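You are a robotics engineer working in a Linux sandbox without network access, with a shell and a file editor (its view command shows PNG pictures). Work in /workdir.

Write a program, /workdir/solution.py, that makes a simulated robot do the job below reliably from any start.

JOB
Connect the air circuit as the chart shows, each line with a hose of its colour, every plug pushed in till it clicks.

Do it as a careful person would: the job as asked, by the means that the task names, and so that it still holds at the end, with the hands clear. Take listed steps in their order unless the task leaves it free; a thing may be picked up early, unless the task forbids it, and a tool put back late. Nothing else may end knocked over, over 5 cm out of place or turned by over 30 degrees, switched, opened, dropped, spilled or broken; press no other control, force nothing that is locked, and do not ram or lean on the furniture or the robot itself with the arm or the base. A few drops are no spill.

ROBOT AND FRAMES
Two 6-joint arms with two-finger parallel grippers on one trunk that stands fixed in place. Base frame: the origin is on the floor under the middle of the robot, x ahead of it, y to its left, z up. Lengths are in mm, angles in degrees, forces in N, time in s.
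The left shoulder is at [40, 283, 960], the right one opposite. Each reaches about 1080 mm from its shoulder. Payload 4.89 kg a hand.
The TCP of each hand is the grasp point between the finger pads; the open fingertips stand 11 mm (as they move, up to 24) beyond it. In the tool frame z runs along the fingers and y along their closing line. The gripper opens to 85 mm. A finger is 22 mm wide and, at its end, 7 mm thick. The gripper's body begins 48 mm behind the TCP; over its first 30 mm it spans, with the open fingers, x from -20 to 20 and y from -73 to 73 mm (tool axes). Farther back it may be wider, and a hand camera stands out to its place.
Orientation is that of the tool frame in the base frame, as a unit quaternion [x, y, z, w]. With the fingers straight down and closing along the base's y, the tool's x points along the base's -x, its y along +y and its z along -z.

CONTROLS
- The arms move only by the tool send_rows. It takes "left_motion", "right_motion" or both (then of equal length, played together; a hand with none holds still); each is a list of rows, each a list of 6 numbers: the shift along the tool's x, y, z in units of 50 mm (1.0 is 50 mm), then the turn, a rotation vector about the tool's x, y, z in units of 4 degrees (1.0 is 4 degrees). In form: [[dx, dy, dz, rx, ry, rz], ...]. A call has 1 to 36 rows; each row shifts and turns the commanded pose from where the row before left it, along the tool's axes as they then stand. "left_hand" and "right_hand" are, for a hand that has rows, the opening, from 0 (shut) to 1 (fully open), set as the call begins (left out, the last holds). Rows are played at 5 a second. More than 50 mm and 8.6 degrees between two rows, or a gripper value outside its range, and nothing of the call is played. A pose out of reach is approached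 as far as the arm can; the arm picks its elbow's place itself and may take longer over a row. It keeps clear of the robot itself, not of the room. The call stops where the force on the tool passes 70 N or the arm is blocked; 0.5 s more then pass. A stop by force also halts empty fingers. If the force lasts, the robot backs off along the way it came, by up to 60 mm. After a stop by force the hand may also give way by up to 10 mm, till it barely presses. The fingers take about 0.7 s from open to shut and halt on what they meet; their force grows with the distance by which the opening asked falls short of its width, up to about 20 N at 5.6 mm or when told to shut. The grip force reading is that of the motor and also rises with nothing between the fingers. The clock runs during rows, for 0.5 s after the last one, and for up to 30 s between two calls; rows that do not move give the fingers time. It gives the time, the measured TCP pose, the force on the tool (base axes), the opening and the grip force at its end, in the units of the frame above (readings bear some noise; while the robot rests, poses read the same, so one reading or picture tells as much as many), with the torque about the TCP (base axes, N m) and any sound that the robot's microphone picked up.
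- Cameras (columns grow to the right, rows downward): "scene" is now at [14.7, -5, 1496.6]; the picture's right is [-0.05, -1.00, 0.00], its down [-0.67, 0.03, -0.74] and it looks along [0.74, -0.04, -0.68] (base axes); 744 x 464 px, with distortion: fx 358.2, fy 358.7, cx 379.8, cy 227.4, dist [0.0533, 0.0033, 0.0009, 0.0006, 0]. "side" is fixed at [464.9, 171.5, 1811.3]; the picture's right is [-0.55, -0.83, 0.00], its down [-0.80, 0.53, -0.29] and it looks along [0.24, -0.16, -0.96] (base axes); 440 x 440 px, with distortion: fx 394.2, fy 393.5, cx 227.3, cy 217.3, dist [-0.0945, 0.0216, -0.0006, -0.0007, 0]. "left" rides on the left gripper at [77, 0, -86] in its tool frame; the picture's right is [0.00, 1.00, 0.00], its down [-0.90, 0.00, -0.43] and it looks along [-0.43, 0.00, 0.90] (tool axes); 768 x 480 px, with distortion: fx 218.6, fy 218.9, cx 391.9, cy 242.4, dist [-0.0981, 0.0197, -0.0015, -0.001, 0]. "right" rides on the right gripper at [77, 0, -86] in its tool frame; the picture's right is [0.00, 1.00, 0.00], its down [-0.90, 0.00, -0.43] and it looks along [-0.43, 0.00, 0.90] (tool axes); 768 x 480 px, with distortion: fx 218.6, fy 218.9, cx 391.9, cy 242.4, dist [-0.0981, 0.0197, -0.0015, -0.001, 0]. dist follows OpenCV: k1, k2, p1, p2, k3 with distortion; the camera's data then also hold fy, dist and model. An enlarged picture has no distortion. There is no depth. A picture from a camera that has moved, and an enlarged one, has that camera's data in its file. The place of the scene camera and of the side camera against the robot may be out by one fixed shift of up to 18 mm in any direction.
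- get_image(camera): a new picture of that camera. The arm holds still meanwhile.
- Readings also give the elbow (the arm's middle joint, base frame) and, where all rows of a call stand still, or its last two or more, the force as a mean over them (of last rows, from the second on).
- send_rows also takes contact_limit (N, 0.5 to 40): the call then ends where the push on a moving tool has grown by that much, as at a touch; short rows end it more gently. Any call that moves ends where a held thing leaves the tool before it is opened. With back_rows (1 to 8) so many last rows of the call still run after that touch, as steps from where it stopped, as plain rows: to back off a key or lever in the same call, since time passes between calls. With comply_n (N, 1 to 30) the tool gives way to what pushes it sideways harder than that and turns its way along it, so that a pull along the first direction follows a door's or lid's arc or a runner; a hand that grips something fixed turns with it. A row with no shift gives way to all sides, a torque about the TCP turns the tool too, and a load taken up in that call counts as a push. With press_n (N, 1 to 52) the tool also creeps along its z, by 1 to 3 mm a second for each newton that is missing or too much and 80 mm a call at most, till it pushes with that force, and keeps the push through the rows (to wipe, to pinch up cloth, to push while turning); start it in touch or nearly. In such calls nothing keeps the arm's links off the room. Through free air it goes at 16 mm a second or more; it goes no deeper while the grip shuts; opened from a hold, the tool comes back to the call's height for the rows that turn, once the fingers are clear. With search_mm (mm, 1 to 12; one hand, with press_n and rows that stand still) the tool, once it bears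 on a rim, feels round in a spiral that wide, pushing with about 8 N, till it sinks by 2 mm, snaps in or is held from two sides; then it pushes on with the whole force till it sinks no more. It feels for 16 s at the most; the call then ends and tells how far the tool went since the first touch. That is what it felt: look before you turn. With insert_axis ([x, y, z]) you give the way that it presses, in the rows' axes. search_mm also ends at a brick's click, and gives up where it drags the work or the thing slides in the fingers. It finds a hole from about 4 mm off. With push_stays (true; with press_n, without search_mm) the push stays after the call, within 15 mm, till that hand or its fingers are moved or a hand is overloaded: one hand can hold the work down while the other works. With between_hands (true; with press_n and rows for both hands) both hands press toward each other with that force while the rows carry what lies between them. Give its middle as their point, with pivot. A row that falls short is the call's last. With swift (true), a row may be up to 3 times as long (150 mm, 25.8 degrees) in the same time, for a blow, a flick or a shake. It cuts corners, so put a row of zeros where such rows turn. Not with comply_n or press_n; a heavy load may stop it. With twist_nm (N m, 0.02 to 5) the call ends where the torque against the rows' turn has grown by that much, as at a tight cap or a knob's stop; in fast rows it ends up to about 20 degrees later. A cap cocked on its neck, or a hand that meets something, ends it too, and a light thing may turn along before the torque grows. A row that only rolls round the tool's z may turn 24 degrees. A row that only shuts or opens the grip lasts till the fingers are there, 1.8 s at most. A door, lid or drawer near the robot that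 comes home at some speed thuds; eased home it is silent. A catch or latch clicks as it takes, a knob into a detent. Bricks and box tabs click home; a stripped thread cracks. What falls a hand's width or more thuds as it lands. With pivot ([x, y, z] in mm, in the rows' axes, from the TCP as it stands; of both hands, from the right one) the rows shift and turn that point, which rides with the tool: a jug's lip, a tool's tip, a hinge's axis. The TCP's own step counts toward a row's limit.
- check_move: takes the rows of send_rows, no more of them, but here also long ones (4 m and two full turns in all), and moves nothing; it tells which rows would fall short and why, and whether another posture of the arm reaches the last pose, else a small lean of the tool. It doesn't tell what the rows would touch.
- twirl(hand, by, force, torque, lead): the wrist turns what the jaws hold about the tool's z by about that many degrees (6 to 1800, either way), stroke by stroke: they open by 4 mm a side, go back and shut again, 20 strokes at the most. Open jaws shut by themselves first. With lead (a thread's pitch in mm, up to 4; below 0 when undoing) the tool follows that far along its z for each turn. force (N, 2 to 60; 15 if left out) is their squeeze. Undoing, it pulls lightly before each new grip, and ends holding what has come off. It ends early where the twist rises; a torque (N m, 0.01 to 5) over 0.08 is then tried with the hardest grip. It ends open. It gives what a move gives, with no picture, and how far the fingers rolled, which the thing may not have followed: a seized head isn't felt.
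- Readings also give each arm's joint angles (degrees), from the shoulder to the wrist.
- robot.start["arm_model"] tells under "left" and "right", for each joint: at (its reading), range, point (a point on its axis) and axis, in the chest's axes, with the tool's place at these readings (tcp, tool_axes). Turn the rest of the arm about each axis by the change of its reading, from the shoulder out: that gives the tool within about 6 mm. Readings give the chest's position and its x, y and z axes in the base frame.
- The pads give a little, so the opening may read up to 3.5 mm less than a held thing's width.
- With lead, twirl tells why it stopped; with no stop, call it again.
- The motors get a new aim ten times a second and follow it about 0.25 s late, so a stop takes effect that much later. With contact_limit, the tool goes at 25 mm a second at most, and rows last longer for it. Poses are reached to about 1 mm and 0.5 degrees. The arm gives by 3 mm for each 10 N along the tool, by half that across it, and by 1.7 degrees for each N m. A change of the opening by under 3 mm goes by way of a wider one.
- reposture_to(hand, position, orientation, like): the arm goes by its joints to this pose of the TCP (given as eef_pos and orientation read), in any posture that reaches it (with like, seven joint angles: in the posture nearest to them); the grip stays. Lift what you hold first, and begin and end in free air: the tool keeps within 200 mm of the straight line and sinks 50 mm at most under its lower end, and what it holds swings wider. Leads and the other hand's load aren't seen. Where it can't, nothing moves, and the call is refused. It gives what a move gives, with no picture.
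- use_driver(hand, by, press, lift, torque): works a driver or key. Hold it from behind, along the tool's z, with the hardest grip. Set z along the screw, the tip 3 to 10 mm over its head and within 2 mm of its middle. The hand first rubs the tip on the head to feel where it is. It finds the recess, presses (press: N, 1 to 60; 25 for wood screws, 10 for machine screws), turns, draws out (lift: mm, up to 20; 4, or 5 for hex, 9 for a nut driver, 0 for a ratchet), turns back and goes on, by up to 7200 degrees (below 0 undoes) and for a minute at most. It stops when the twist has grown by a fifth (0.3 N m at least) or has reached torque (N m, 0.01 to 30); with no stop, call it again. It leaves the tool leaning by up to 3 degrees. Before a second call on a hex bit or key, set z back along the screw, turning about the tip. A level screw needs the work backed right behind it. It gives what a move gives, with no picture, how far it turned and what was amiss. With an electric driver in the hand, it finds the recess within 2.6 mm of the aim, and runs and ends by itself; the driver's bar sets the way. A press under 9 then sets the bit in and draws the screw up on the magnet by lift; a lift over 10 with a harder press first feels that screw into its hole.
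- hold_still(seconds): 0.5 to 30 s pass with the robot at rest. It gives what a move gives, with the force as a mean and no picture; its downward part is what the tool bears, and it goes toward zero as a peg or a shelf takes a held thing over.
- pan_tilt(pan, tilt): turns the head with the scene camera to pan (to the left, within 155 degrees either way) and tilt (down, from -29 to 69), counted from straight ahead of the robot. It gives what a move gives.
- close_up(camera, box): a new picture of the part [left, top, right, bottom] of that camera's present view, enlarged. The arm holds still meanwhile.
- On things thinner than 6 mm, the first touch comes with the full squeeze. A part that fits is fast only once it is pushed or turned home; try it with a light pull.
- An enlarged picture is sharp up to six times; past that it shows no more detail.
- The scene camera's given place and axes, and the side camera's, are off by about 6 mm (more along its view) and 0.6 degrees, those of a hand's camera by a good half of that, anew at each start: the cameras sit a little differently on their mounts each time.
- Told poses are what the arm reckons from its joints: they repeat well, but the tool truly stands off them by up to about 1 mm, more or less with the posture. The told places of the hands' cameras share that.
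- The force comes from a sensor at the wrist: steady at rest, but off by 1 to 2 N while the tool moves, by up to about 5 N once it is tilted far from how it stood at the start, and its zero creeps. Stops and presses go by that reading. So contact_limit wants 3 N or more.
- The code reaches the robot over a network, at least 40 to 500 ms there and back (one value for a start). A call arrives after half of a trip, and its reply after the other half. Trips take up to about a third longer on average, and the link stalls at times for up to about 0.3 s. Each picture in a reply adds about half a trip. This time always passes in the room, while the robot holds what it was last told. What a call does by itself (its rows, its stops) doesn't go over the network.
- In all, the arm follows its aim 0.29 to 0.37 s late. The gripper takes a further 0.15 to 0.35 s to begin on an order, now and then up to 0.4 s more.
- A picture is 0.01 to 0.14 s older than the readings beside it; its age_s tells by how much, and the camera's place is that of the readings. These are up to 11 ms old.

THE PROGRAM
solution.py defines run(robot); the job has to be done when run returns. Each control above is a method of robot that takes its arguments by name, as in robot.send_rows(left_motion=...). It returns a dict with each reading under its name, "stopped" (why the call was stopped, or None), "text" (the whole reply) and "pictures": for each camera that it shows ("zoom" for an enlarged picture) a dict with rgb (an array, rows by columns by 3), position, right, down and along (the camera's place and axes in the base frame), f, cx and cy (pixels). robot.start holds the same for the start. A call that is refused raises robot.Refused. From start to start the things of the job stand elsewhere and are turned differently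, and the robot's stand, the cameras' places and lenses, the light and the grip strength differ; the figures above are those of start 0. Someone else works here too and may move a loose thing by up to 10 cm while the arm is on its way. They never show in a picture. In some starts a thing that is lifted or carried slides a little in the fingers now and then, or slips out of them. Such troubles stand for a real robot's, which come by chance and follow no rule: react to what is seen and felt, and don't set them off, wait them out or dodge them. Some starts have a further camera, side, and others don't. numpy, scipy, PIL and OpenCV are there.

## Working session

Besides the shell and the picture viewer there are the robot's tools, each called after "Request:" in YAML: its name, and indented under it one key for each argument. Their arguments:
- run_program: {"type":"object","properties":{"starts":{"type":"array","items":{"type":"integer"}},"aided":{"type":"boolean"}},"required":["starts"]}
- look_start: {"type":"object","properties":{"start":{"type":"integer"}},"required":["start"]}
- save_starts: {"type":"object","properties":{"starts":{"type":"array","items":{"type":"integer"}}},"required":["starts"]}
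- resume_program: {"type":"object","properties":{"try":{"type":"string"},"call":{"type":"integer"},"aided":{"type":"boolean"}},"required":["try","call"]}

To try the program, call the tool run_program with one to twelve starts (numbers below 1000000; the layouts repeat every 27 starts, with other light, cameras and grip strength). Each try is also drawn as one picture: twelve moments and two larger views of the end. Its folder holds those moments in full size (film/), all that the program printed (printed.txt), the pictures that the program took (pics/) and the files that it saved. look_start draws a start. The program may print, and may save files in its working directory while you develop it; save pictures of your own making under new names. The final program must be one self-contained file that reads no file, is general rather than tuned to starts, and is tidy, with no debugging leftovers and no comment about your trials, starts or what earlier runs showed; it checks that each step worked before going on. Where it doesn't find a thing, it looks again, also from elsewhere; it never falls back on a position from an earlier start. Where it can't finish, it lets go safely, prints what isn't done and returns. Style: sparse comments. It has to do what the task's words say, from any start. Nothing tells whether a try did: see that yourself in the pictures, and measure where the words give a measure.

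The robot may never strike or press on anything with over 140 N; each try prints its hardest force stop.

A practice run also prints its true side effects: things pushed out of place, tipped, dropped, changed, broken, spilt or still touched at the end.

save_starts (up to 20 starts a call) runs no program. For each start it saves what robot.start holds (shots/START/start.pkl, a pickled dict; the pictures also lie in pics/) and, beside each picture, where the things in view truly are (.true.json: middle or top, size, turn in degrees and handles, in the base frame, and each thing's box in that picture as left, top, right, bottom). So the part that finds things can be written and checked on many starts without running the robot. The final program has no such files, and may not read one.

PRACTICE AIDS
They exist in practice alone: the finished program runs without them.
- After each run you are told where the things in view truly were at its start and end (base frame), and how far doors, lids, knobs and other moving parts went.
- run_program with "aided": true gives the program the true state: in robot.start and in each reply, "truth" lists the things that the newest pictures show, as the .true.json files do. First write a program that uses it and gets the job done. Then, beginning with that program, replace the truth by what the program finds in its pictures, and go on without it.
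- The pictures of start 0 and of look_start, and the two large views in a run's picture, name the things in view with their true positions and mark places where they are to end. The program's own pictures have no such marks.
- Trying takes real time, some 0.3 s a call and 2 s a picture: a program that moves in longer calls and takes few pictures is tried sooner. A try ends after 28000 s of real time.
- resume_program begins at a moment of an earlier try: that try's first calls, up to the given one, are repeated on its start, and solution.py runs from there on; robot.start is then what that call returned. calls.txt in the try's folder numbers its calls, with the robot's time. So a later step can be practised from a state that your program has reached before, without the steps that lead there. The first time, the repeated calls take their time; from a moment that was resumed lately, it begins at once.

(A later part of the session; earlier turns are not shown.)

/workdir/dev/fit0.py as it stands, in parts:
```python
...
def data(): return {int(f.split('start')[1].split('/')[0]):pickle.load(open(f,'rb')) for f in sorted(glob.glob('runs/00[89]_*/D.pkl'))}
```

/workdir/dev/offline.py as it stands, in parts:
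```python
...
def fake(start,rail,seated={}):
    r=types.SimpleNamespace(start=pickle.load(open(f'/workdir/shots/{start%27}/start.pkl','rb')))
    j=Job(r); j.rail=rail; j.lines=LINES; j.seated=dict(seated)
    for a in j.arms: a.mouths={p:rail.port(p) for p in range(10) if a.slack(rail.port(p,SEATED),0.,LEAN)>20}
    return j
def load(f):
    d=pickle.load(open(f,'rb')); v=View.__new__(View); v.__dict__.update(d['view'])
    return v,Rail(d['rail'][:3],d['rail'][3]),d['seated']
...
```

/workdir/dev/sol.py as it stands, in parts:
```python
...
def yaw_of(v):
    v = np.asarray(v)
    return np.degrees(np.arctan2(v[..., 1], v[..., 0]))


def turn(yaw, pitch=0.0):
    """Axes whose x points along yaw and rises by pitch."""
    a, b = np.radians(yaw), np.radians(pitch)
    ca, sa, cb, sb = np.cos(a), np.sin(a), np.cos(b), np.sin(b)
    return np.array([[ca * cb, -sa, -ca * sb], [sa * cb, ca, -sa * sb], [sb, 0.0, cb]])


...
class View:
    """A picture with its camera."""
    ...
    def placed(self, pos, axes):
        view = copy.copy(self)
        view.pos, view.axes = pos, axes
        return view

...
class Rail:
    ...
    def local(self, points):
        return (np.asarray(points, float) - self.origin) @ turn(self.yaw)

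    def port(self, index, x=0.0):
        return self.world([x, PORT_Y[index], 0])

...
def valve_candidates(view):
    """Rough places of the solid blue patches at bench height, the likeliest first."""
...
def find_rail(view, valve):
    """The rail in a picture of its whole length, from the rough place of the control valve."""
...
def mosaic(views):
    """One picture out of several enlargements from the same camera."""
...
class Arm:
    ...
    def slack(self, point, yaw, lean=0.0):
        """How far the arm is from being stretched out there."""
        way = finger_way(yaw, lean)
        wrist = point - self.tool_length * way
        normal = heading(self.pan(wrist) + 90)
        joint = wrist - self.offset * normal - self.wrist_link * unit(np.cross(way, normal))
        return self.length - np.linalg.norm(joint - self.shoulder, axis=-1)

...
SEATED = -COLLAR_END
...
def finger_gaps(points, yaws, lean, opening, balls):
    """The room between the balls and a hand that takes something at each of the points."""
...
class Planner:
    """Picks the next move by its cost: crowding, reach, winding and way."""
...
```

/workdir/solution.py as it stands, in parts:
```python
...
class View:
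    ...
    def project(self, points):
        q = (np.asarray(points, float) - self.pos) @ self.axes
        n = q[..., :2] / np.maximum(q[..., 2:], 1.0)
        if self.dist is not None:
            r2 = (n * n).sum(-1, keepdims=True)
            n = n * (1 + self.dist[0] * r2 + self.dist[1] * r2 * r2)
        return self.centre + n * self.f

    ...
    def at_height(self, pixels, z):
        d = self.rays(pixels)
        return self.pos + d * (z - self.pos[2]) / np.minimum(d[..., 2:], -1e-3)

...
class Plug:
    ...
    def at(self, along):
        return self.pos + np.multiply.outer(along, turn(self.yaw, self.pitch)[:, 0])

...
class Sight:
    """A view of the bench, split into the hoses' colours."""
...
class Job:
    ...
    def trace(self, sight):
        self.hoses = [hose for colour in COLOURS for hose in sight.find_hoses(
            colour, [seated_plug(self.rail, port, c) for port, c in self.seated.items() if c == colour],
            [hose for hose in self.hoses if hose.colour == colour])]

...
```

View /workdir/v/a.png

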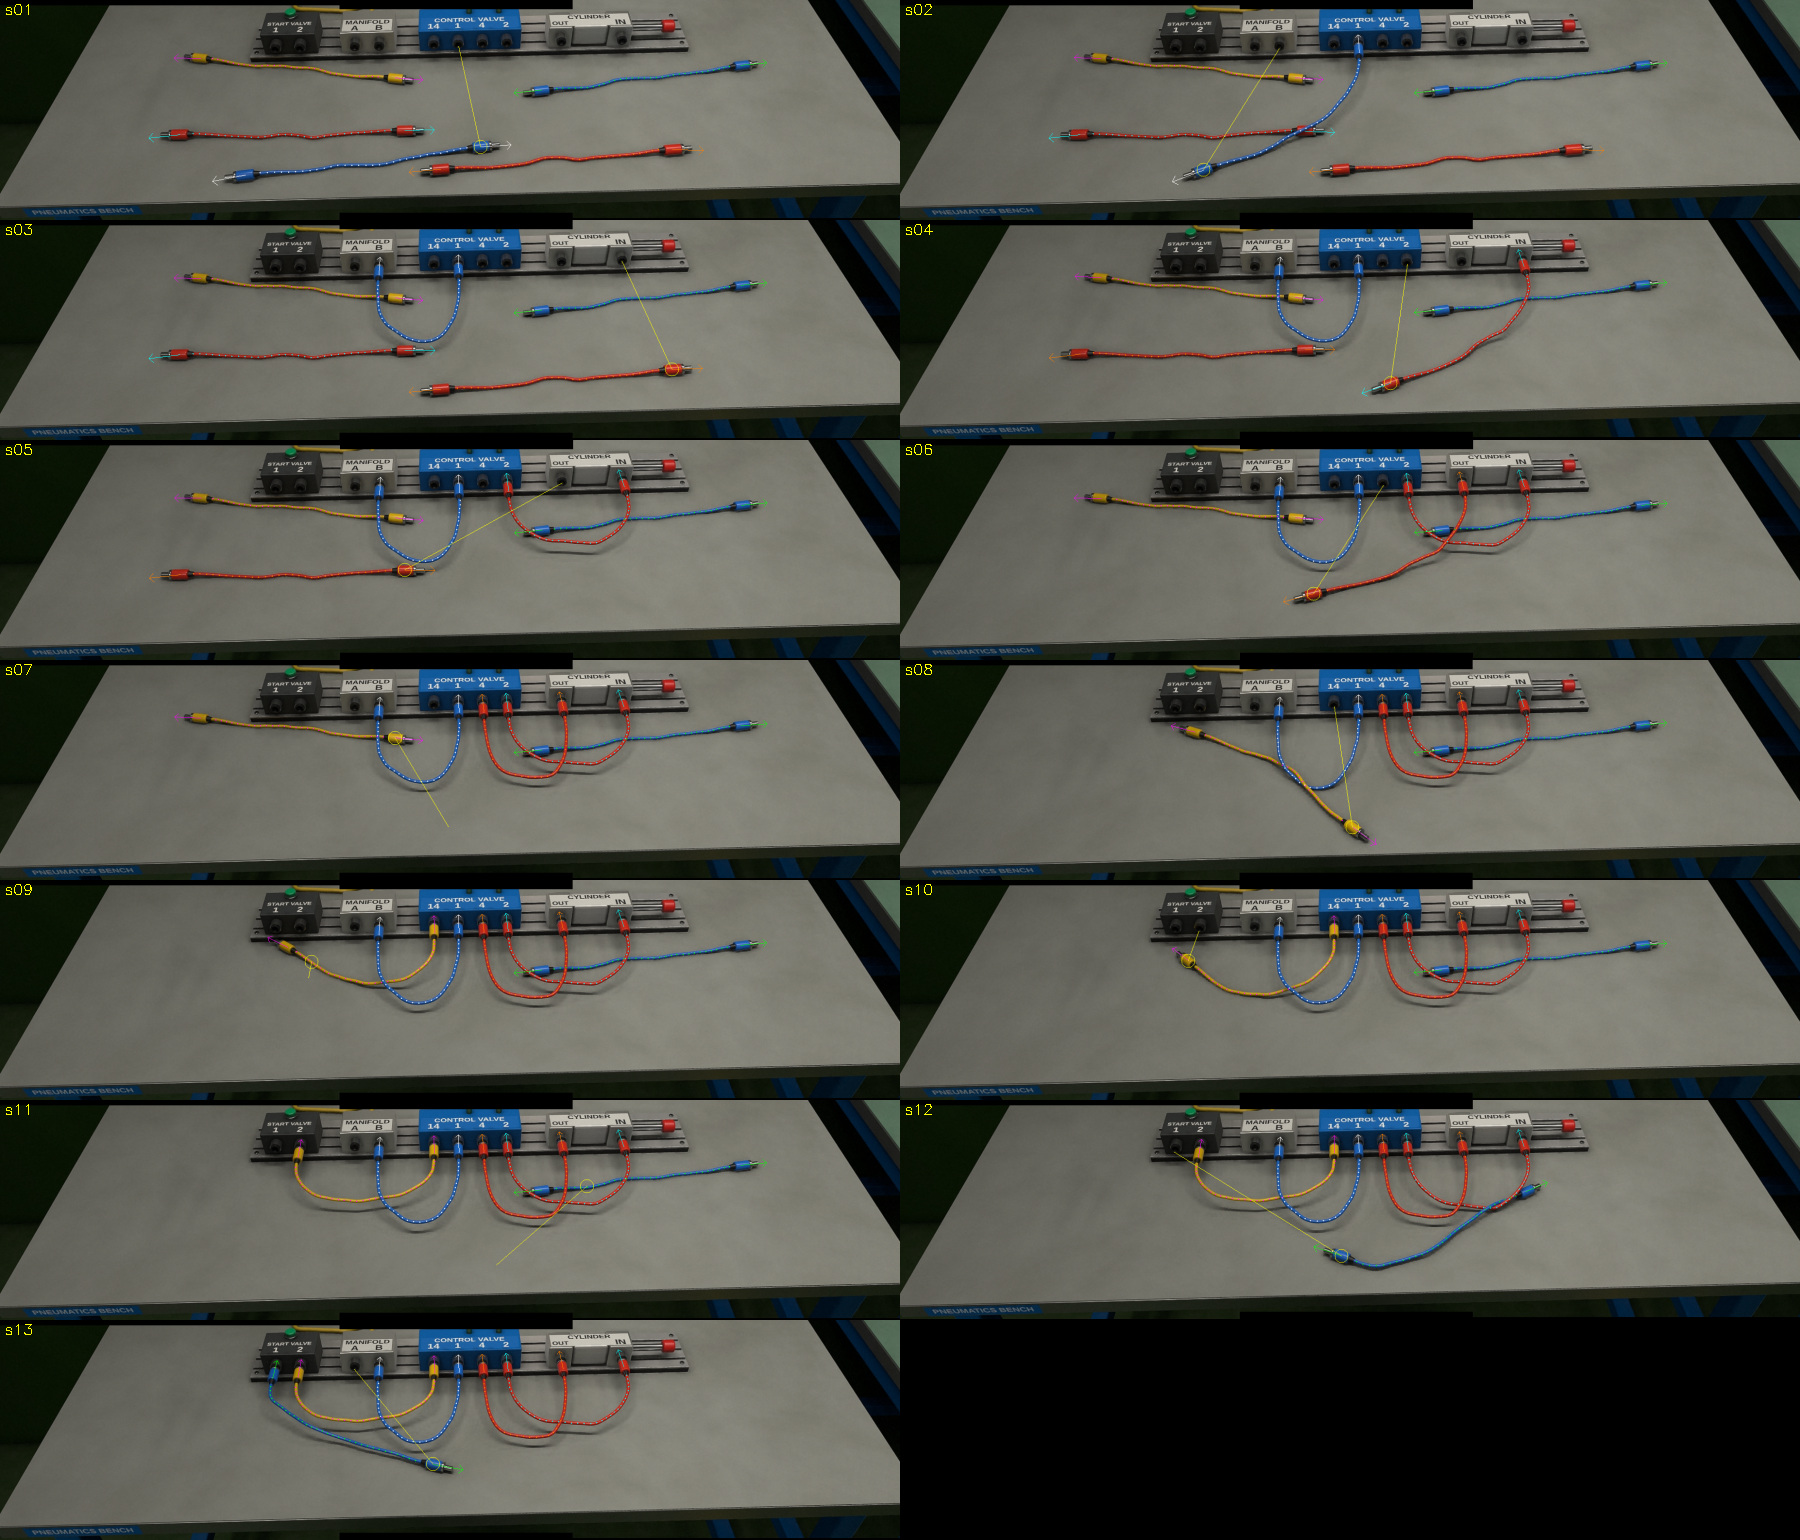

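```bash
cd /workdir; for r in runs/011_*; do ls -l --time-style=full-iso $r/pics/000_scene.png $r/printed.txt $r/s01.png $r/s12.png | awk '{print $7,$9}'; done; ls -l --time-style=full-iso solution.py; nproc
cat > t2.py <<'E'
from dev.offline import *
import glob
# length of traced loops as a function of the sag assumed
for f in ['runs/011_start2/s13.pkl','runs/011_start2/s07.pkl','runs/011_start26/s07.pkl','runs/011_start26/s12.pkl','runs/011_start2/s02.pkl','runs/011_start2/s04.pkl','runs/011_start2/s06.pkl']:
    v,rail,seated=load(f); j=fake(2,rail,seated); S=Sight(v,rail); j.trace(S)
    for h in j.hoses:
        n=sum(e.port is not None for e in h.ends)
        if not n or len(h.ends)<2: continue
        line=h.line if h.ends[0].port is not None else h.line[::-1]
        ends=h.ends if h.ends[0].port is not None else h.ends[::-1]
        px=v.project(line); t=np.linspace(0,1,len(px)); out=[]
        for k in ((0,10,20,30,35) if n==2 else (100,150,200,250,300)):
            z=778-k*np.sin(np.pi*t)**2 if n==2 else 746+32*np.cos(np.minimum(t*300/k,1)*np.pi/2)**2
            L=np.vstack([v.at_height(px,z[:,None]),ends[1].at(-20)]); out.append(int(np.linalg.norm(np.diff(L[np.r_[0:len(L)-2:3,-1]],axis=0),axis=1).sum()))
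        print(f[5:],h.colour,[e.port for e in ends],out)
E
python3 t2.py
```

```text
00:00:00.000000000 runs/011_start2/pics/000_scene.png
18:15:56.740753252 runs/011_start2/printed.txt
18:06:04.892731620 runs/011_start2/s01.png
18:14:23.108749830 runs/011_start2/s12.png
00:00:00.000000000 runs/011_start26/pics/000_scene.png
18:15:06.688751423 runs/011_start26/printed.txt
18:06:20.000732173 runs/011_start26/s01.png
18:14:22.804749819 runs/011_start26/s12.png
-rw-r--r-- 1 agent agent 66168 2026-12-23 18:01:05.272928906 +0000 solution.py
2
011_start2/s13.pkl blue [3, 5] [319, 304, 290, 280, 276]
011_start2/s13.pkl blue [0, None] [293, 290, 290, 290, 291]
011_start2/s13.pkl yellow [4, 1] [307, 298, 291, 288, 288]
011_start2/s13.pkl red [9, 7] [323, 311, 302, 295, 293]
011_start2/s13.pkl red [6, 8] [328, 313, 300, 290, 286]
011_start2/s07.pkl blue [3, 5] [320, 305, 292, 282, 278]
011_start2/s07.pkl red [9, 7] [322, 310, 301, 294, 292]
011_start2/s07.pkl red [8, 6] [328, 313, 300, 289, 285]
011_start26/s07.pkl blue [5, 3] [297, 283, 271, 262, 258]
011_start26/s07.pkl yellow [4, 1] [313, 303, 297, 293, 293]
011_start26/s07.pkl red [9, 7] [321, 309, 299, 292, 290]
011_start26/s12.pkl blue [0, None] [299, 299, 298, 298, 298]
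011_start26/s12.pkl yellow [4, 1] [312, 302, 296, 292, 292]
011_start26/s12.pkl red [9, 7] [328, 315, 305, 298, 295]
011_start26/s12.pkl red [8, 6] [324, 309, 296, 286, 282]
011_start2/s02.pkl blue [5, None] [299, 297, 298, 299, 300]
011_start2/s04.pkl blue [5, 3] [318, 303, 290, 280, 276]
011_start2/s04.pkl red [9, None] [308, 305, 305, 305, 306]
011_start2/s06.pkl blue [5, 3] [320, 305, 292, 282, 278]
011_start2/s06.pkl red [9, 7] [326, 314, 304, 297, 295]
011_start2/s06.pkl red [8, None] [303, 300, 301, 302, 303]
```

```bash
cd /workdir; cat > t2.py <<'E'
from dev.offline import *
import json
from dev.fit0 import data
for s in range(27):
    T=json.load(open(f'shots/{s}/pics/000_scene.true.json'))['things']
    H=[i for i,t in enumerate(T) if t['name']=='air hose']
    bad=[]
    for i in H:
        P=[t['centre'] for t in T[i+1:i+3] if t['name']=='hose plug']
        if len(P)==2 and min(p[0] for p in P)>853.5-48: bad.append([(p[0]-853.5,p[1]) for p in P])
    if bad: print(s,bad)
D=data()[9]
v=View(D['scene']); rail,m=find_rail(View(D['rail']),valve_candidates(v)[0])
true=Rail(np.array([853.5,30,778]),0.)
w=mosaic([View(D['hl']),View(D['hr'])]); Rm=turn(true.yaw-rail.yaw)
w=w.placed(true.origin+Rm@(w.pos-rail.origin),Rm@w.axes)
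j=fake(9,true); j.trace(Sight(w,true)); P=Planner(j,j.hoses)
h=j.hoses[3]
for i in range(3,len(h.line)-3,2):
    p=np.r_[h.line[i,:2],745]; y=yaw_of(h.line[i+3]-h.line[i-3])
    print(true.local(p)[:2],round(y),[finger_gaps(p[None],np.array([yy]),0,o,P.fixed)[0].round(1) for yy,o in ((y,17),(-90.,17),(-90.,12))])
E
python3 t2.py
```

```text
2 [[(19.5, 439.0), (-43.5, 98.0)]]
3 [[(35.5, 483.0), (-37.5, 143.0)]]
4 [[(-26.5, 406.0), (23.5, 63.0)]]
5 [[(-27.5, 246.0), (-42.5, -100.0)]]
6 [[(-0.5, -229.0), (1.5, -576.0)], [(-3.5, 295.0), (31.5, -50.0)], [(-7.5, 194.0), (28.5, -151.0)], [(-24.5, -77.0), (-8.5, -424.0)]]
9 [[(-15.5, 366.0), (-26.5, 19.0)]]
10 [[(-47.5, 380.0), (-19.5, 34.0)]]
13 [[(19.5, 579.0), (-46.5, 239.0)]]
16 [[(-38.5, 341.0), (-21.5, -6.0)]]
18 [[(-21.5, 478.0), (-16.5, 131.0)]]
20 [[(-23.5, 1.0), (-30.5, -346.0)], [(18.5, 543.0), (-26.5, 199.0)]]
22 [[(-8.5, 399.0), (-44.5, 54.0)]]
24 [[(2.5, -85.0), (35.5, -429.0)]]
25 [[(30.5, -80.0), (-6.5, -425.0)], [(-5.5, 405.0), (-38.5, 60.0)]]
[-10.  298.9] -104 [np.float64(-19.0), np.float64(-18.9), np.float64(-18.9)]
[-12.6 289.3] -103 [np.float64(-19.8), np.float64(-17.9), np.float64(-17.9)]
[-14.6 279.5] -101 [np.float64(-19.4), np.float64(-16.7), np.float64(-16.7)]
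[-16.1 269.6] -99 [np.float64(-19.0), np.float64(-16.0), np.float64(-16.0)]
[-17.6 259.7] -97 [np.float64(-18.1), np.float64(-17.3), np.float64(-15.6)]
[-18.5 249.8] -97 [np.float64(-8.7), np.float64(-12.8), np.float64(-12.8)]
[-19.5 239.8] -97 [np.float64(1.3), np.float64(-2.8), np.float64(-2.8)]
[-21.  229.9] -97 [np.float64(-4.6), np.float64(-0.1), np.float64(-0.1)]
[-22. 220.] -95 [np.float64(-6.0), np.float64(-6.4), np.float64(-3.9)]
[-22.5 210. ] -90 [np.float64(-6.0), np.float64(-5.9), np.float64(-3.4)]
[-22.4 200. ] -86 [np.float64(-11.3), np.float64(-13.0), np.float64(-12.6)]
[-20.8 190.2] -84 [np.float64(-13.5), np.float64(-11.2), np.float64(-11.2)]
[-19.6 180.2] -89 [np.float64(-13.7), np.float64(-13.2), np.float64(-13.2)]
[-20.1 170.3] -95 [np.float64(-8.4), np.float64(-8.3), np.float64(-5.8)]
[-21.6 160.4] -102 [np.float64(-11.1), np.float64(-12.6), np.float64(-12.6)]
[-23.6 150.6] -105 [np.float64(-11.6), np.float64(-11.6), np.float64(-11.4)]
[-27.1 141.3] -104 [np.float64(-7.9), np.float64(-10.4), np.float64(-7.9)]
[-29.1 131.5] -95 [np.float64(-2.2), np.float64(-4.5), np.float64(-4.5)]
[-28.6 121.6] -86 [np.float64(0.4), np.float64(0.2), np.float64(2.7)]
[-26.9 111.7] -82 [np.float64(0.3), np.float64(-1.5), np.float64(1.0)]
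[-25.3 101.8] -84 [np.float64(2.4), np.float64(-2.2), np.float64(-0.6)]
[-24.7  91.8] -86 [np.float64(-4.2), np.float64(-3.7), np.float64(-1.2)]
[-24.1  81.9] -87 [np.float64(-4.6), np.float64(-4.3), np.float64(-1.8)]
[-23.5  71.9] -87 [np.float64(-9.7), np.float64(-11.1), np.float64(-11.1)]
[-22.9  61.9] -87 [np.float64(-13.7), np.float64(-12.9), np.float64(-12.1)]
[-22.3  51.9] -89 [np.float64(-12.5), np.float64(-13.1), np.float64(-12.7)]
[-22.3  41.9] -88 [np.float64(-6.4), np.float64(-6.1), np.float64(-4.9)]
[-22.2  31.9] -87 [np.float64(-9.8), np.float64(-11.1), np.float64(-11.1)]
```

```bash
cd /workdir; python3 - <<'E'
import cv2,numpy as np
ims=[]
for s in (4,6,24,25,10,16,18,20):
    im=cv2.imread(f'shots/{s}/pics/000_scene.png')[130:330,130:630]; im=cv2.resize(im,None,fx=1.8,fy=1.8,interpolation=cv2.INTER_CUBIC); cv2.putText(im,str(s),(5,20),0,.7,(0,255,255),2); ims.append(im)
cv2.imwrite('v/a.png',np.vstack([np.hstack(ims[i:i+2]) for i in range(0,8,2)]))
E
cat > t2.py <<'E'
from dev.offline import *
for s in range(27):
    v=View(pickle.load(open(f'shots/{s}/start.pkl','rb'))['pictures']['scene'])
    c=valve_candidates(v); print(s,c[0].round() if c else None,end='; ')
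E
python3 t2.py
```

```text
0 [911. -80. 790.]; 1 [895. -64. 790.]; 2 [898. -33. 790.]; 3 [877.  -5. 790.]; 4 [946. -73. 790.]; 5 [ 917. -116.  790.]; 6 [ 956. -115.  790.]; 7 [886. -63. 790.]; 8 [896. -29. 790.]; 9 [876.  39. 790.]; 10 [887.  37. 790.]; 11 [887.  73. 790.]; 12 [909. -28. 790.]; 13 [907.  91. 790.]; 14 [898. -13. 790.]; 15 [890. -19. 790.]; 16 [866. -71. 790.]; 17 [894. -11. 790.]; 18 [870. -32. 790.]; 19 [898.  51. 790.]; 20 [918.  82. 790.]; 21 [874.  37. 790.]; 22 [882. -66. 790.]; 23 [892.  36. 790.]; 24 [ 956. -125.  790.]; 25 [929. -72. 790.]; 26 [895. -20. 790.]; 
```

View /workdir/v/a.png

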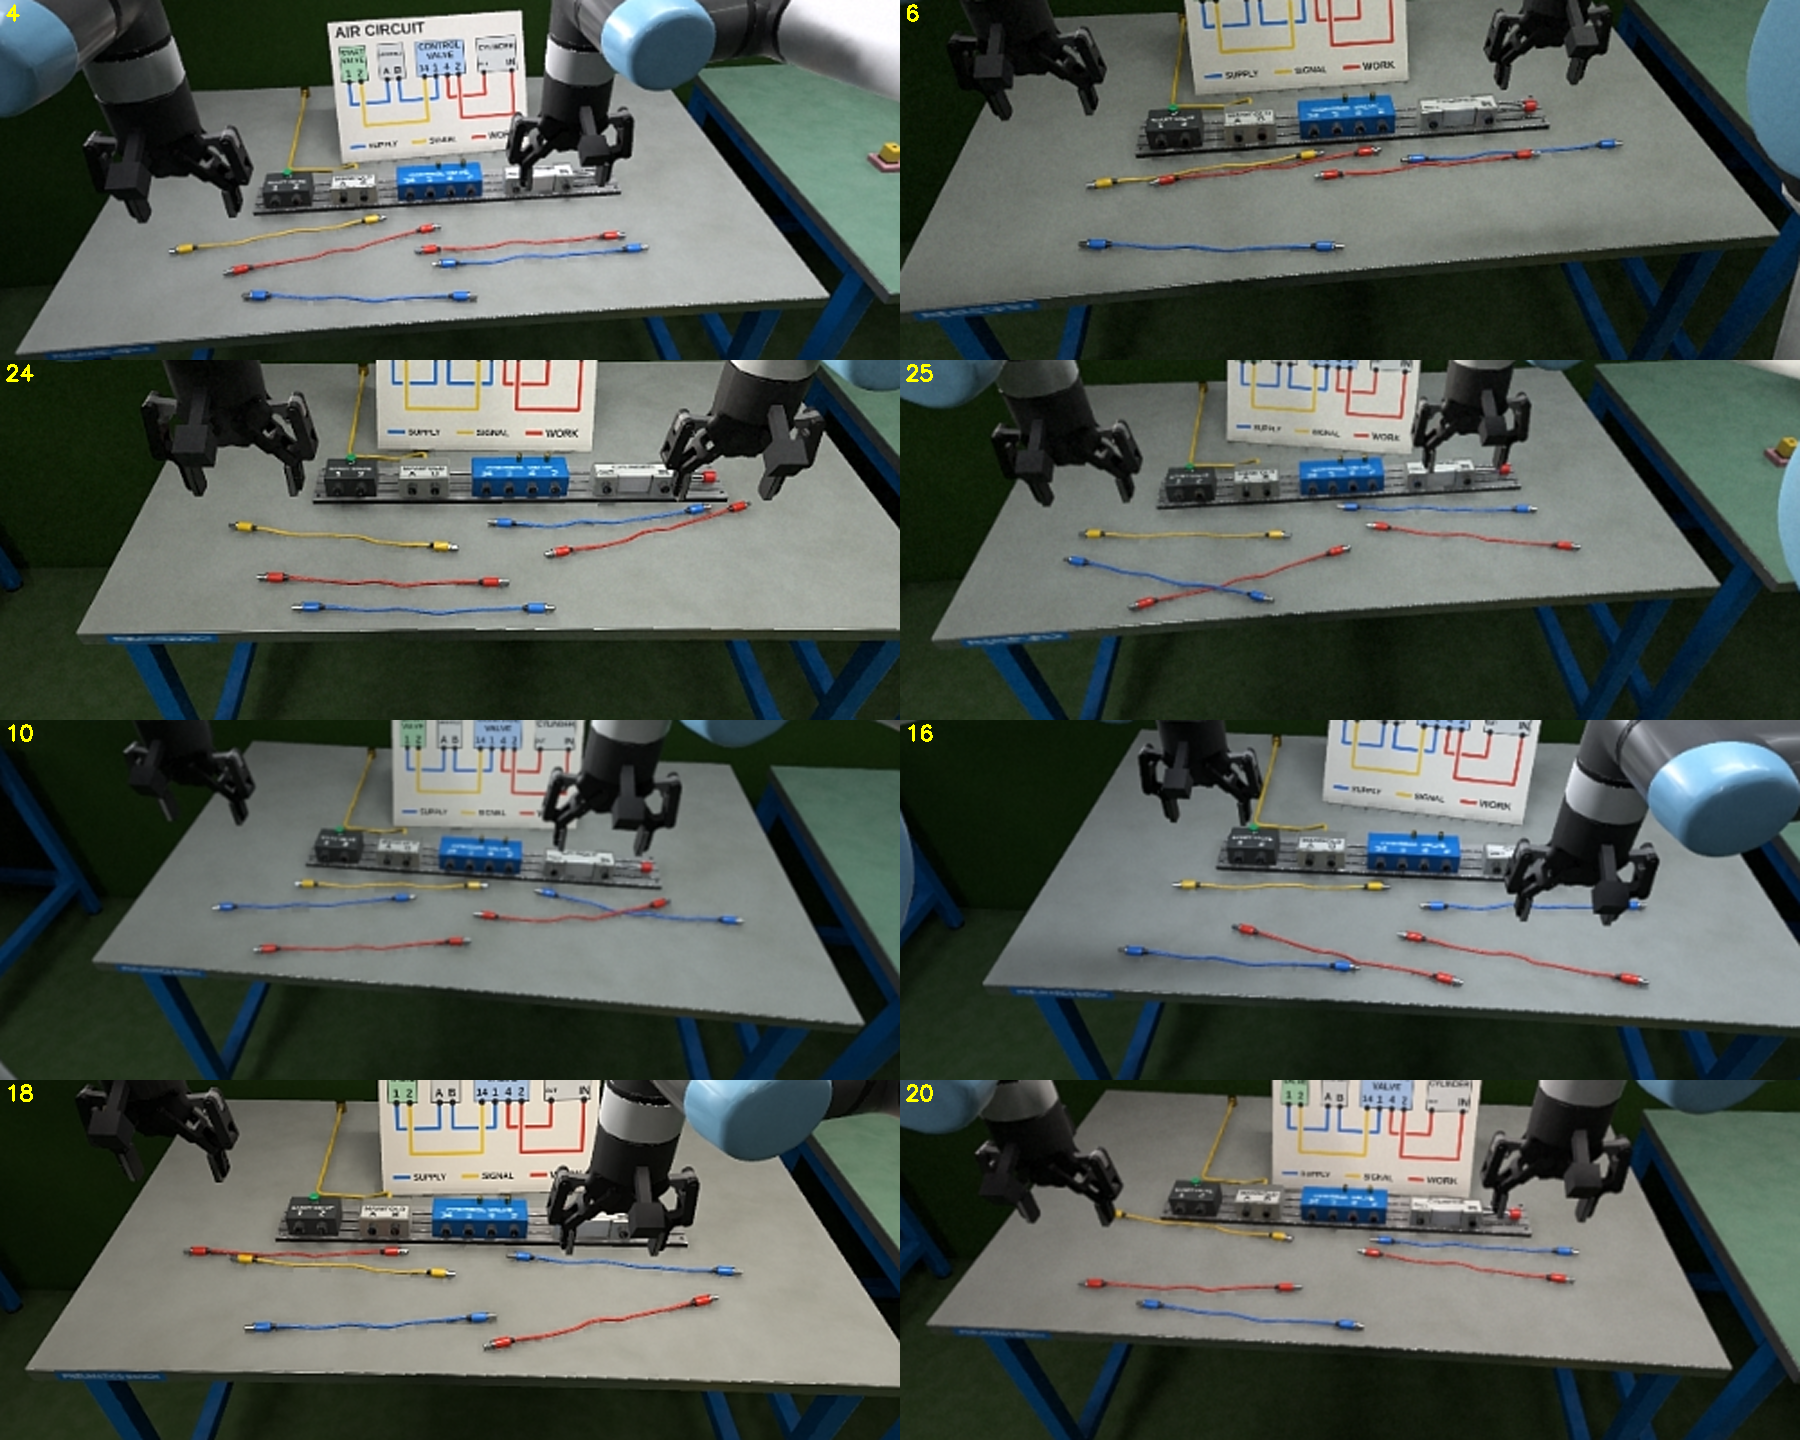

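```bash
cd /workdir; cat > t2.py <<'E'
from dev.offline import *
for y in (-120,-70):
    r=Rail(np.array([903.5,y,778]),0.); j=fake(4,r)
    for lean in (15,22,30):
        print(y,lean,[[int(a.slack(r.port(p,SEATED),0.,lean)) for p in range(10)] for a in j.arms])
a=j.arms[0]; print(a.length,a.tool_length,a.offset,a.wrist_link,a.shoulder)
for X in (-30,-60,-100,-150):
  for yaw,lean in ((90.,15),(-90.,15),(90.,0),(0.,25)):
    print(X,yaw,lean,[max(int(a.slack(np.array([903.5+X,y,747]),yaw,lean)) for a in j.arms) for y in range(-600,601,100)])
E
python3 t2.py
```

```text
-120 15 [[131, 119, 85, 67, 23, 0, -22, -46, -105, -175], [-58, -34, 17, 39, 81, 97, 112, 125, 148, 161]]
-120 22 [[158, 145, 110, 92, 46, 23, 0, -24, -84, -155], [-37, -11, 41, 62, 106, 123, 138, 152, 175, 189]]
-120 30 [[184, 171, 135, 116, 69, 46, 21, -3, -64, -136], [-16, 9, 63, 86, 131, 148, 164, 178, 202, 217]]
-70 15 [[144, 134, 105, 89, 48, 28, 6, -16, -72, -139], [-91, -65, -10, 12, 58, 77, 94, 109, 137, 156]]
-70 22 [[171, 161, 131, 115, 73, 52, 29, 6, -50, -119], [-70, -43, 12, 35, 83, 102, 119, 135, 164, 184]]
-70 30 [[198, 187, 156, 139, 96, 75, 52, 28, -30, -100], [-50, -23, 34, 58, 107, 126, 144, 160, 190, 211]]
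816.9495537409307 262.0 -134.01076 100.03306 [ 59.9 420.2 959.8]
-30 90.0 15 [74, 98, 111, 111, 99, 74, 39, 23, 62, 91, 108, 113, 105]
-30 -90.0 15 [105, 113, 108, 91, 63, 24, 39, 74, 99, 111, 111, 98, 74]
-30 90.0 0 [92, 108, 112, 103, 83, 51, 9, 51, 83, 103, 112, 108, 92]
-30 0.0 25 [195, 213, 217, 207, 183, 147, 100, 147, 183, 206, 217, 213, 195]
-60 90.0 15 [103, 128, 141, 141, 128, 103, 67, 51, 91, 121, 138, 143, 135]
-60 -90.0 15 [135, 143, 138, 121, 91, 51, 67, 103, 128, 141, 141, 128, 103]
-60 90.0 0 [122, 139, 142, 133, 112, 79, 36, 79, 112, 133, 142, 139, 122]
-60 0.0 25 [225, 243, 247, 237, 212, 175, 126, 174, 212, 237, 247, 243, 225]
-100 90.0 15 [141, 168, 182, 182, 168, 142, 104, 87, 129, 160, 179, 184, 175]
-100 -90.0 15 [175, 184, 179, 160, 129, 87, 104, 142, 168, 182, 182, 168, 141]
-100 90.0 0 [161, 179, 183, 173, 151, 116, 72, 116, 151, 173, 183, 179, 161]
-100 0.0 25 [265, 284, 288, 277, 251, 211, 161, 211, 250, 277, 288, 284, 265]
-150 90.0 15 [189, 217, 232, 232, 218, 190, 149, 131, 176, 209, 229, 235, 226]
-150 -90.0 15 [226, 235, 229, 209, 176, 131, 149, 190, 218, 232, 232, 217, 189]
-150 90.0 0 [211, 229, 234, 223, 199, 163, 115, 163, 199, 223, 234, 229, 211]
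-150 0.0 25 [314, 335, 340, 327, 299, 256, 203, 256, 298, 327, 340, 335, 314]
```

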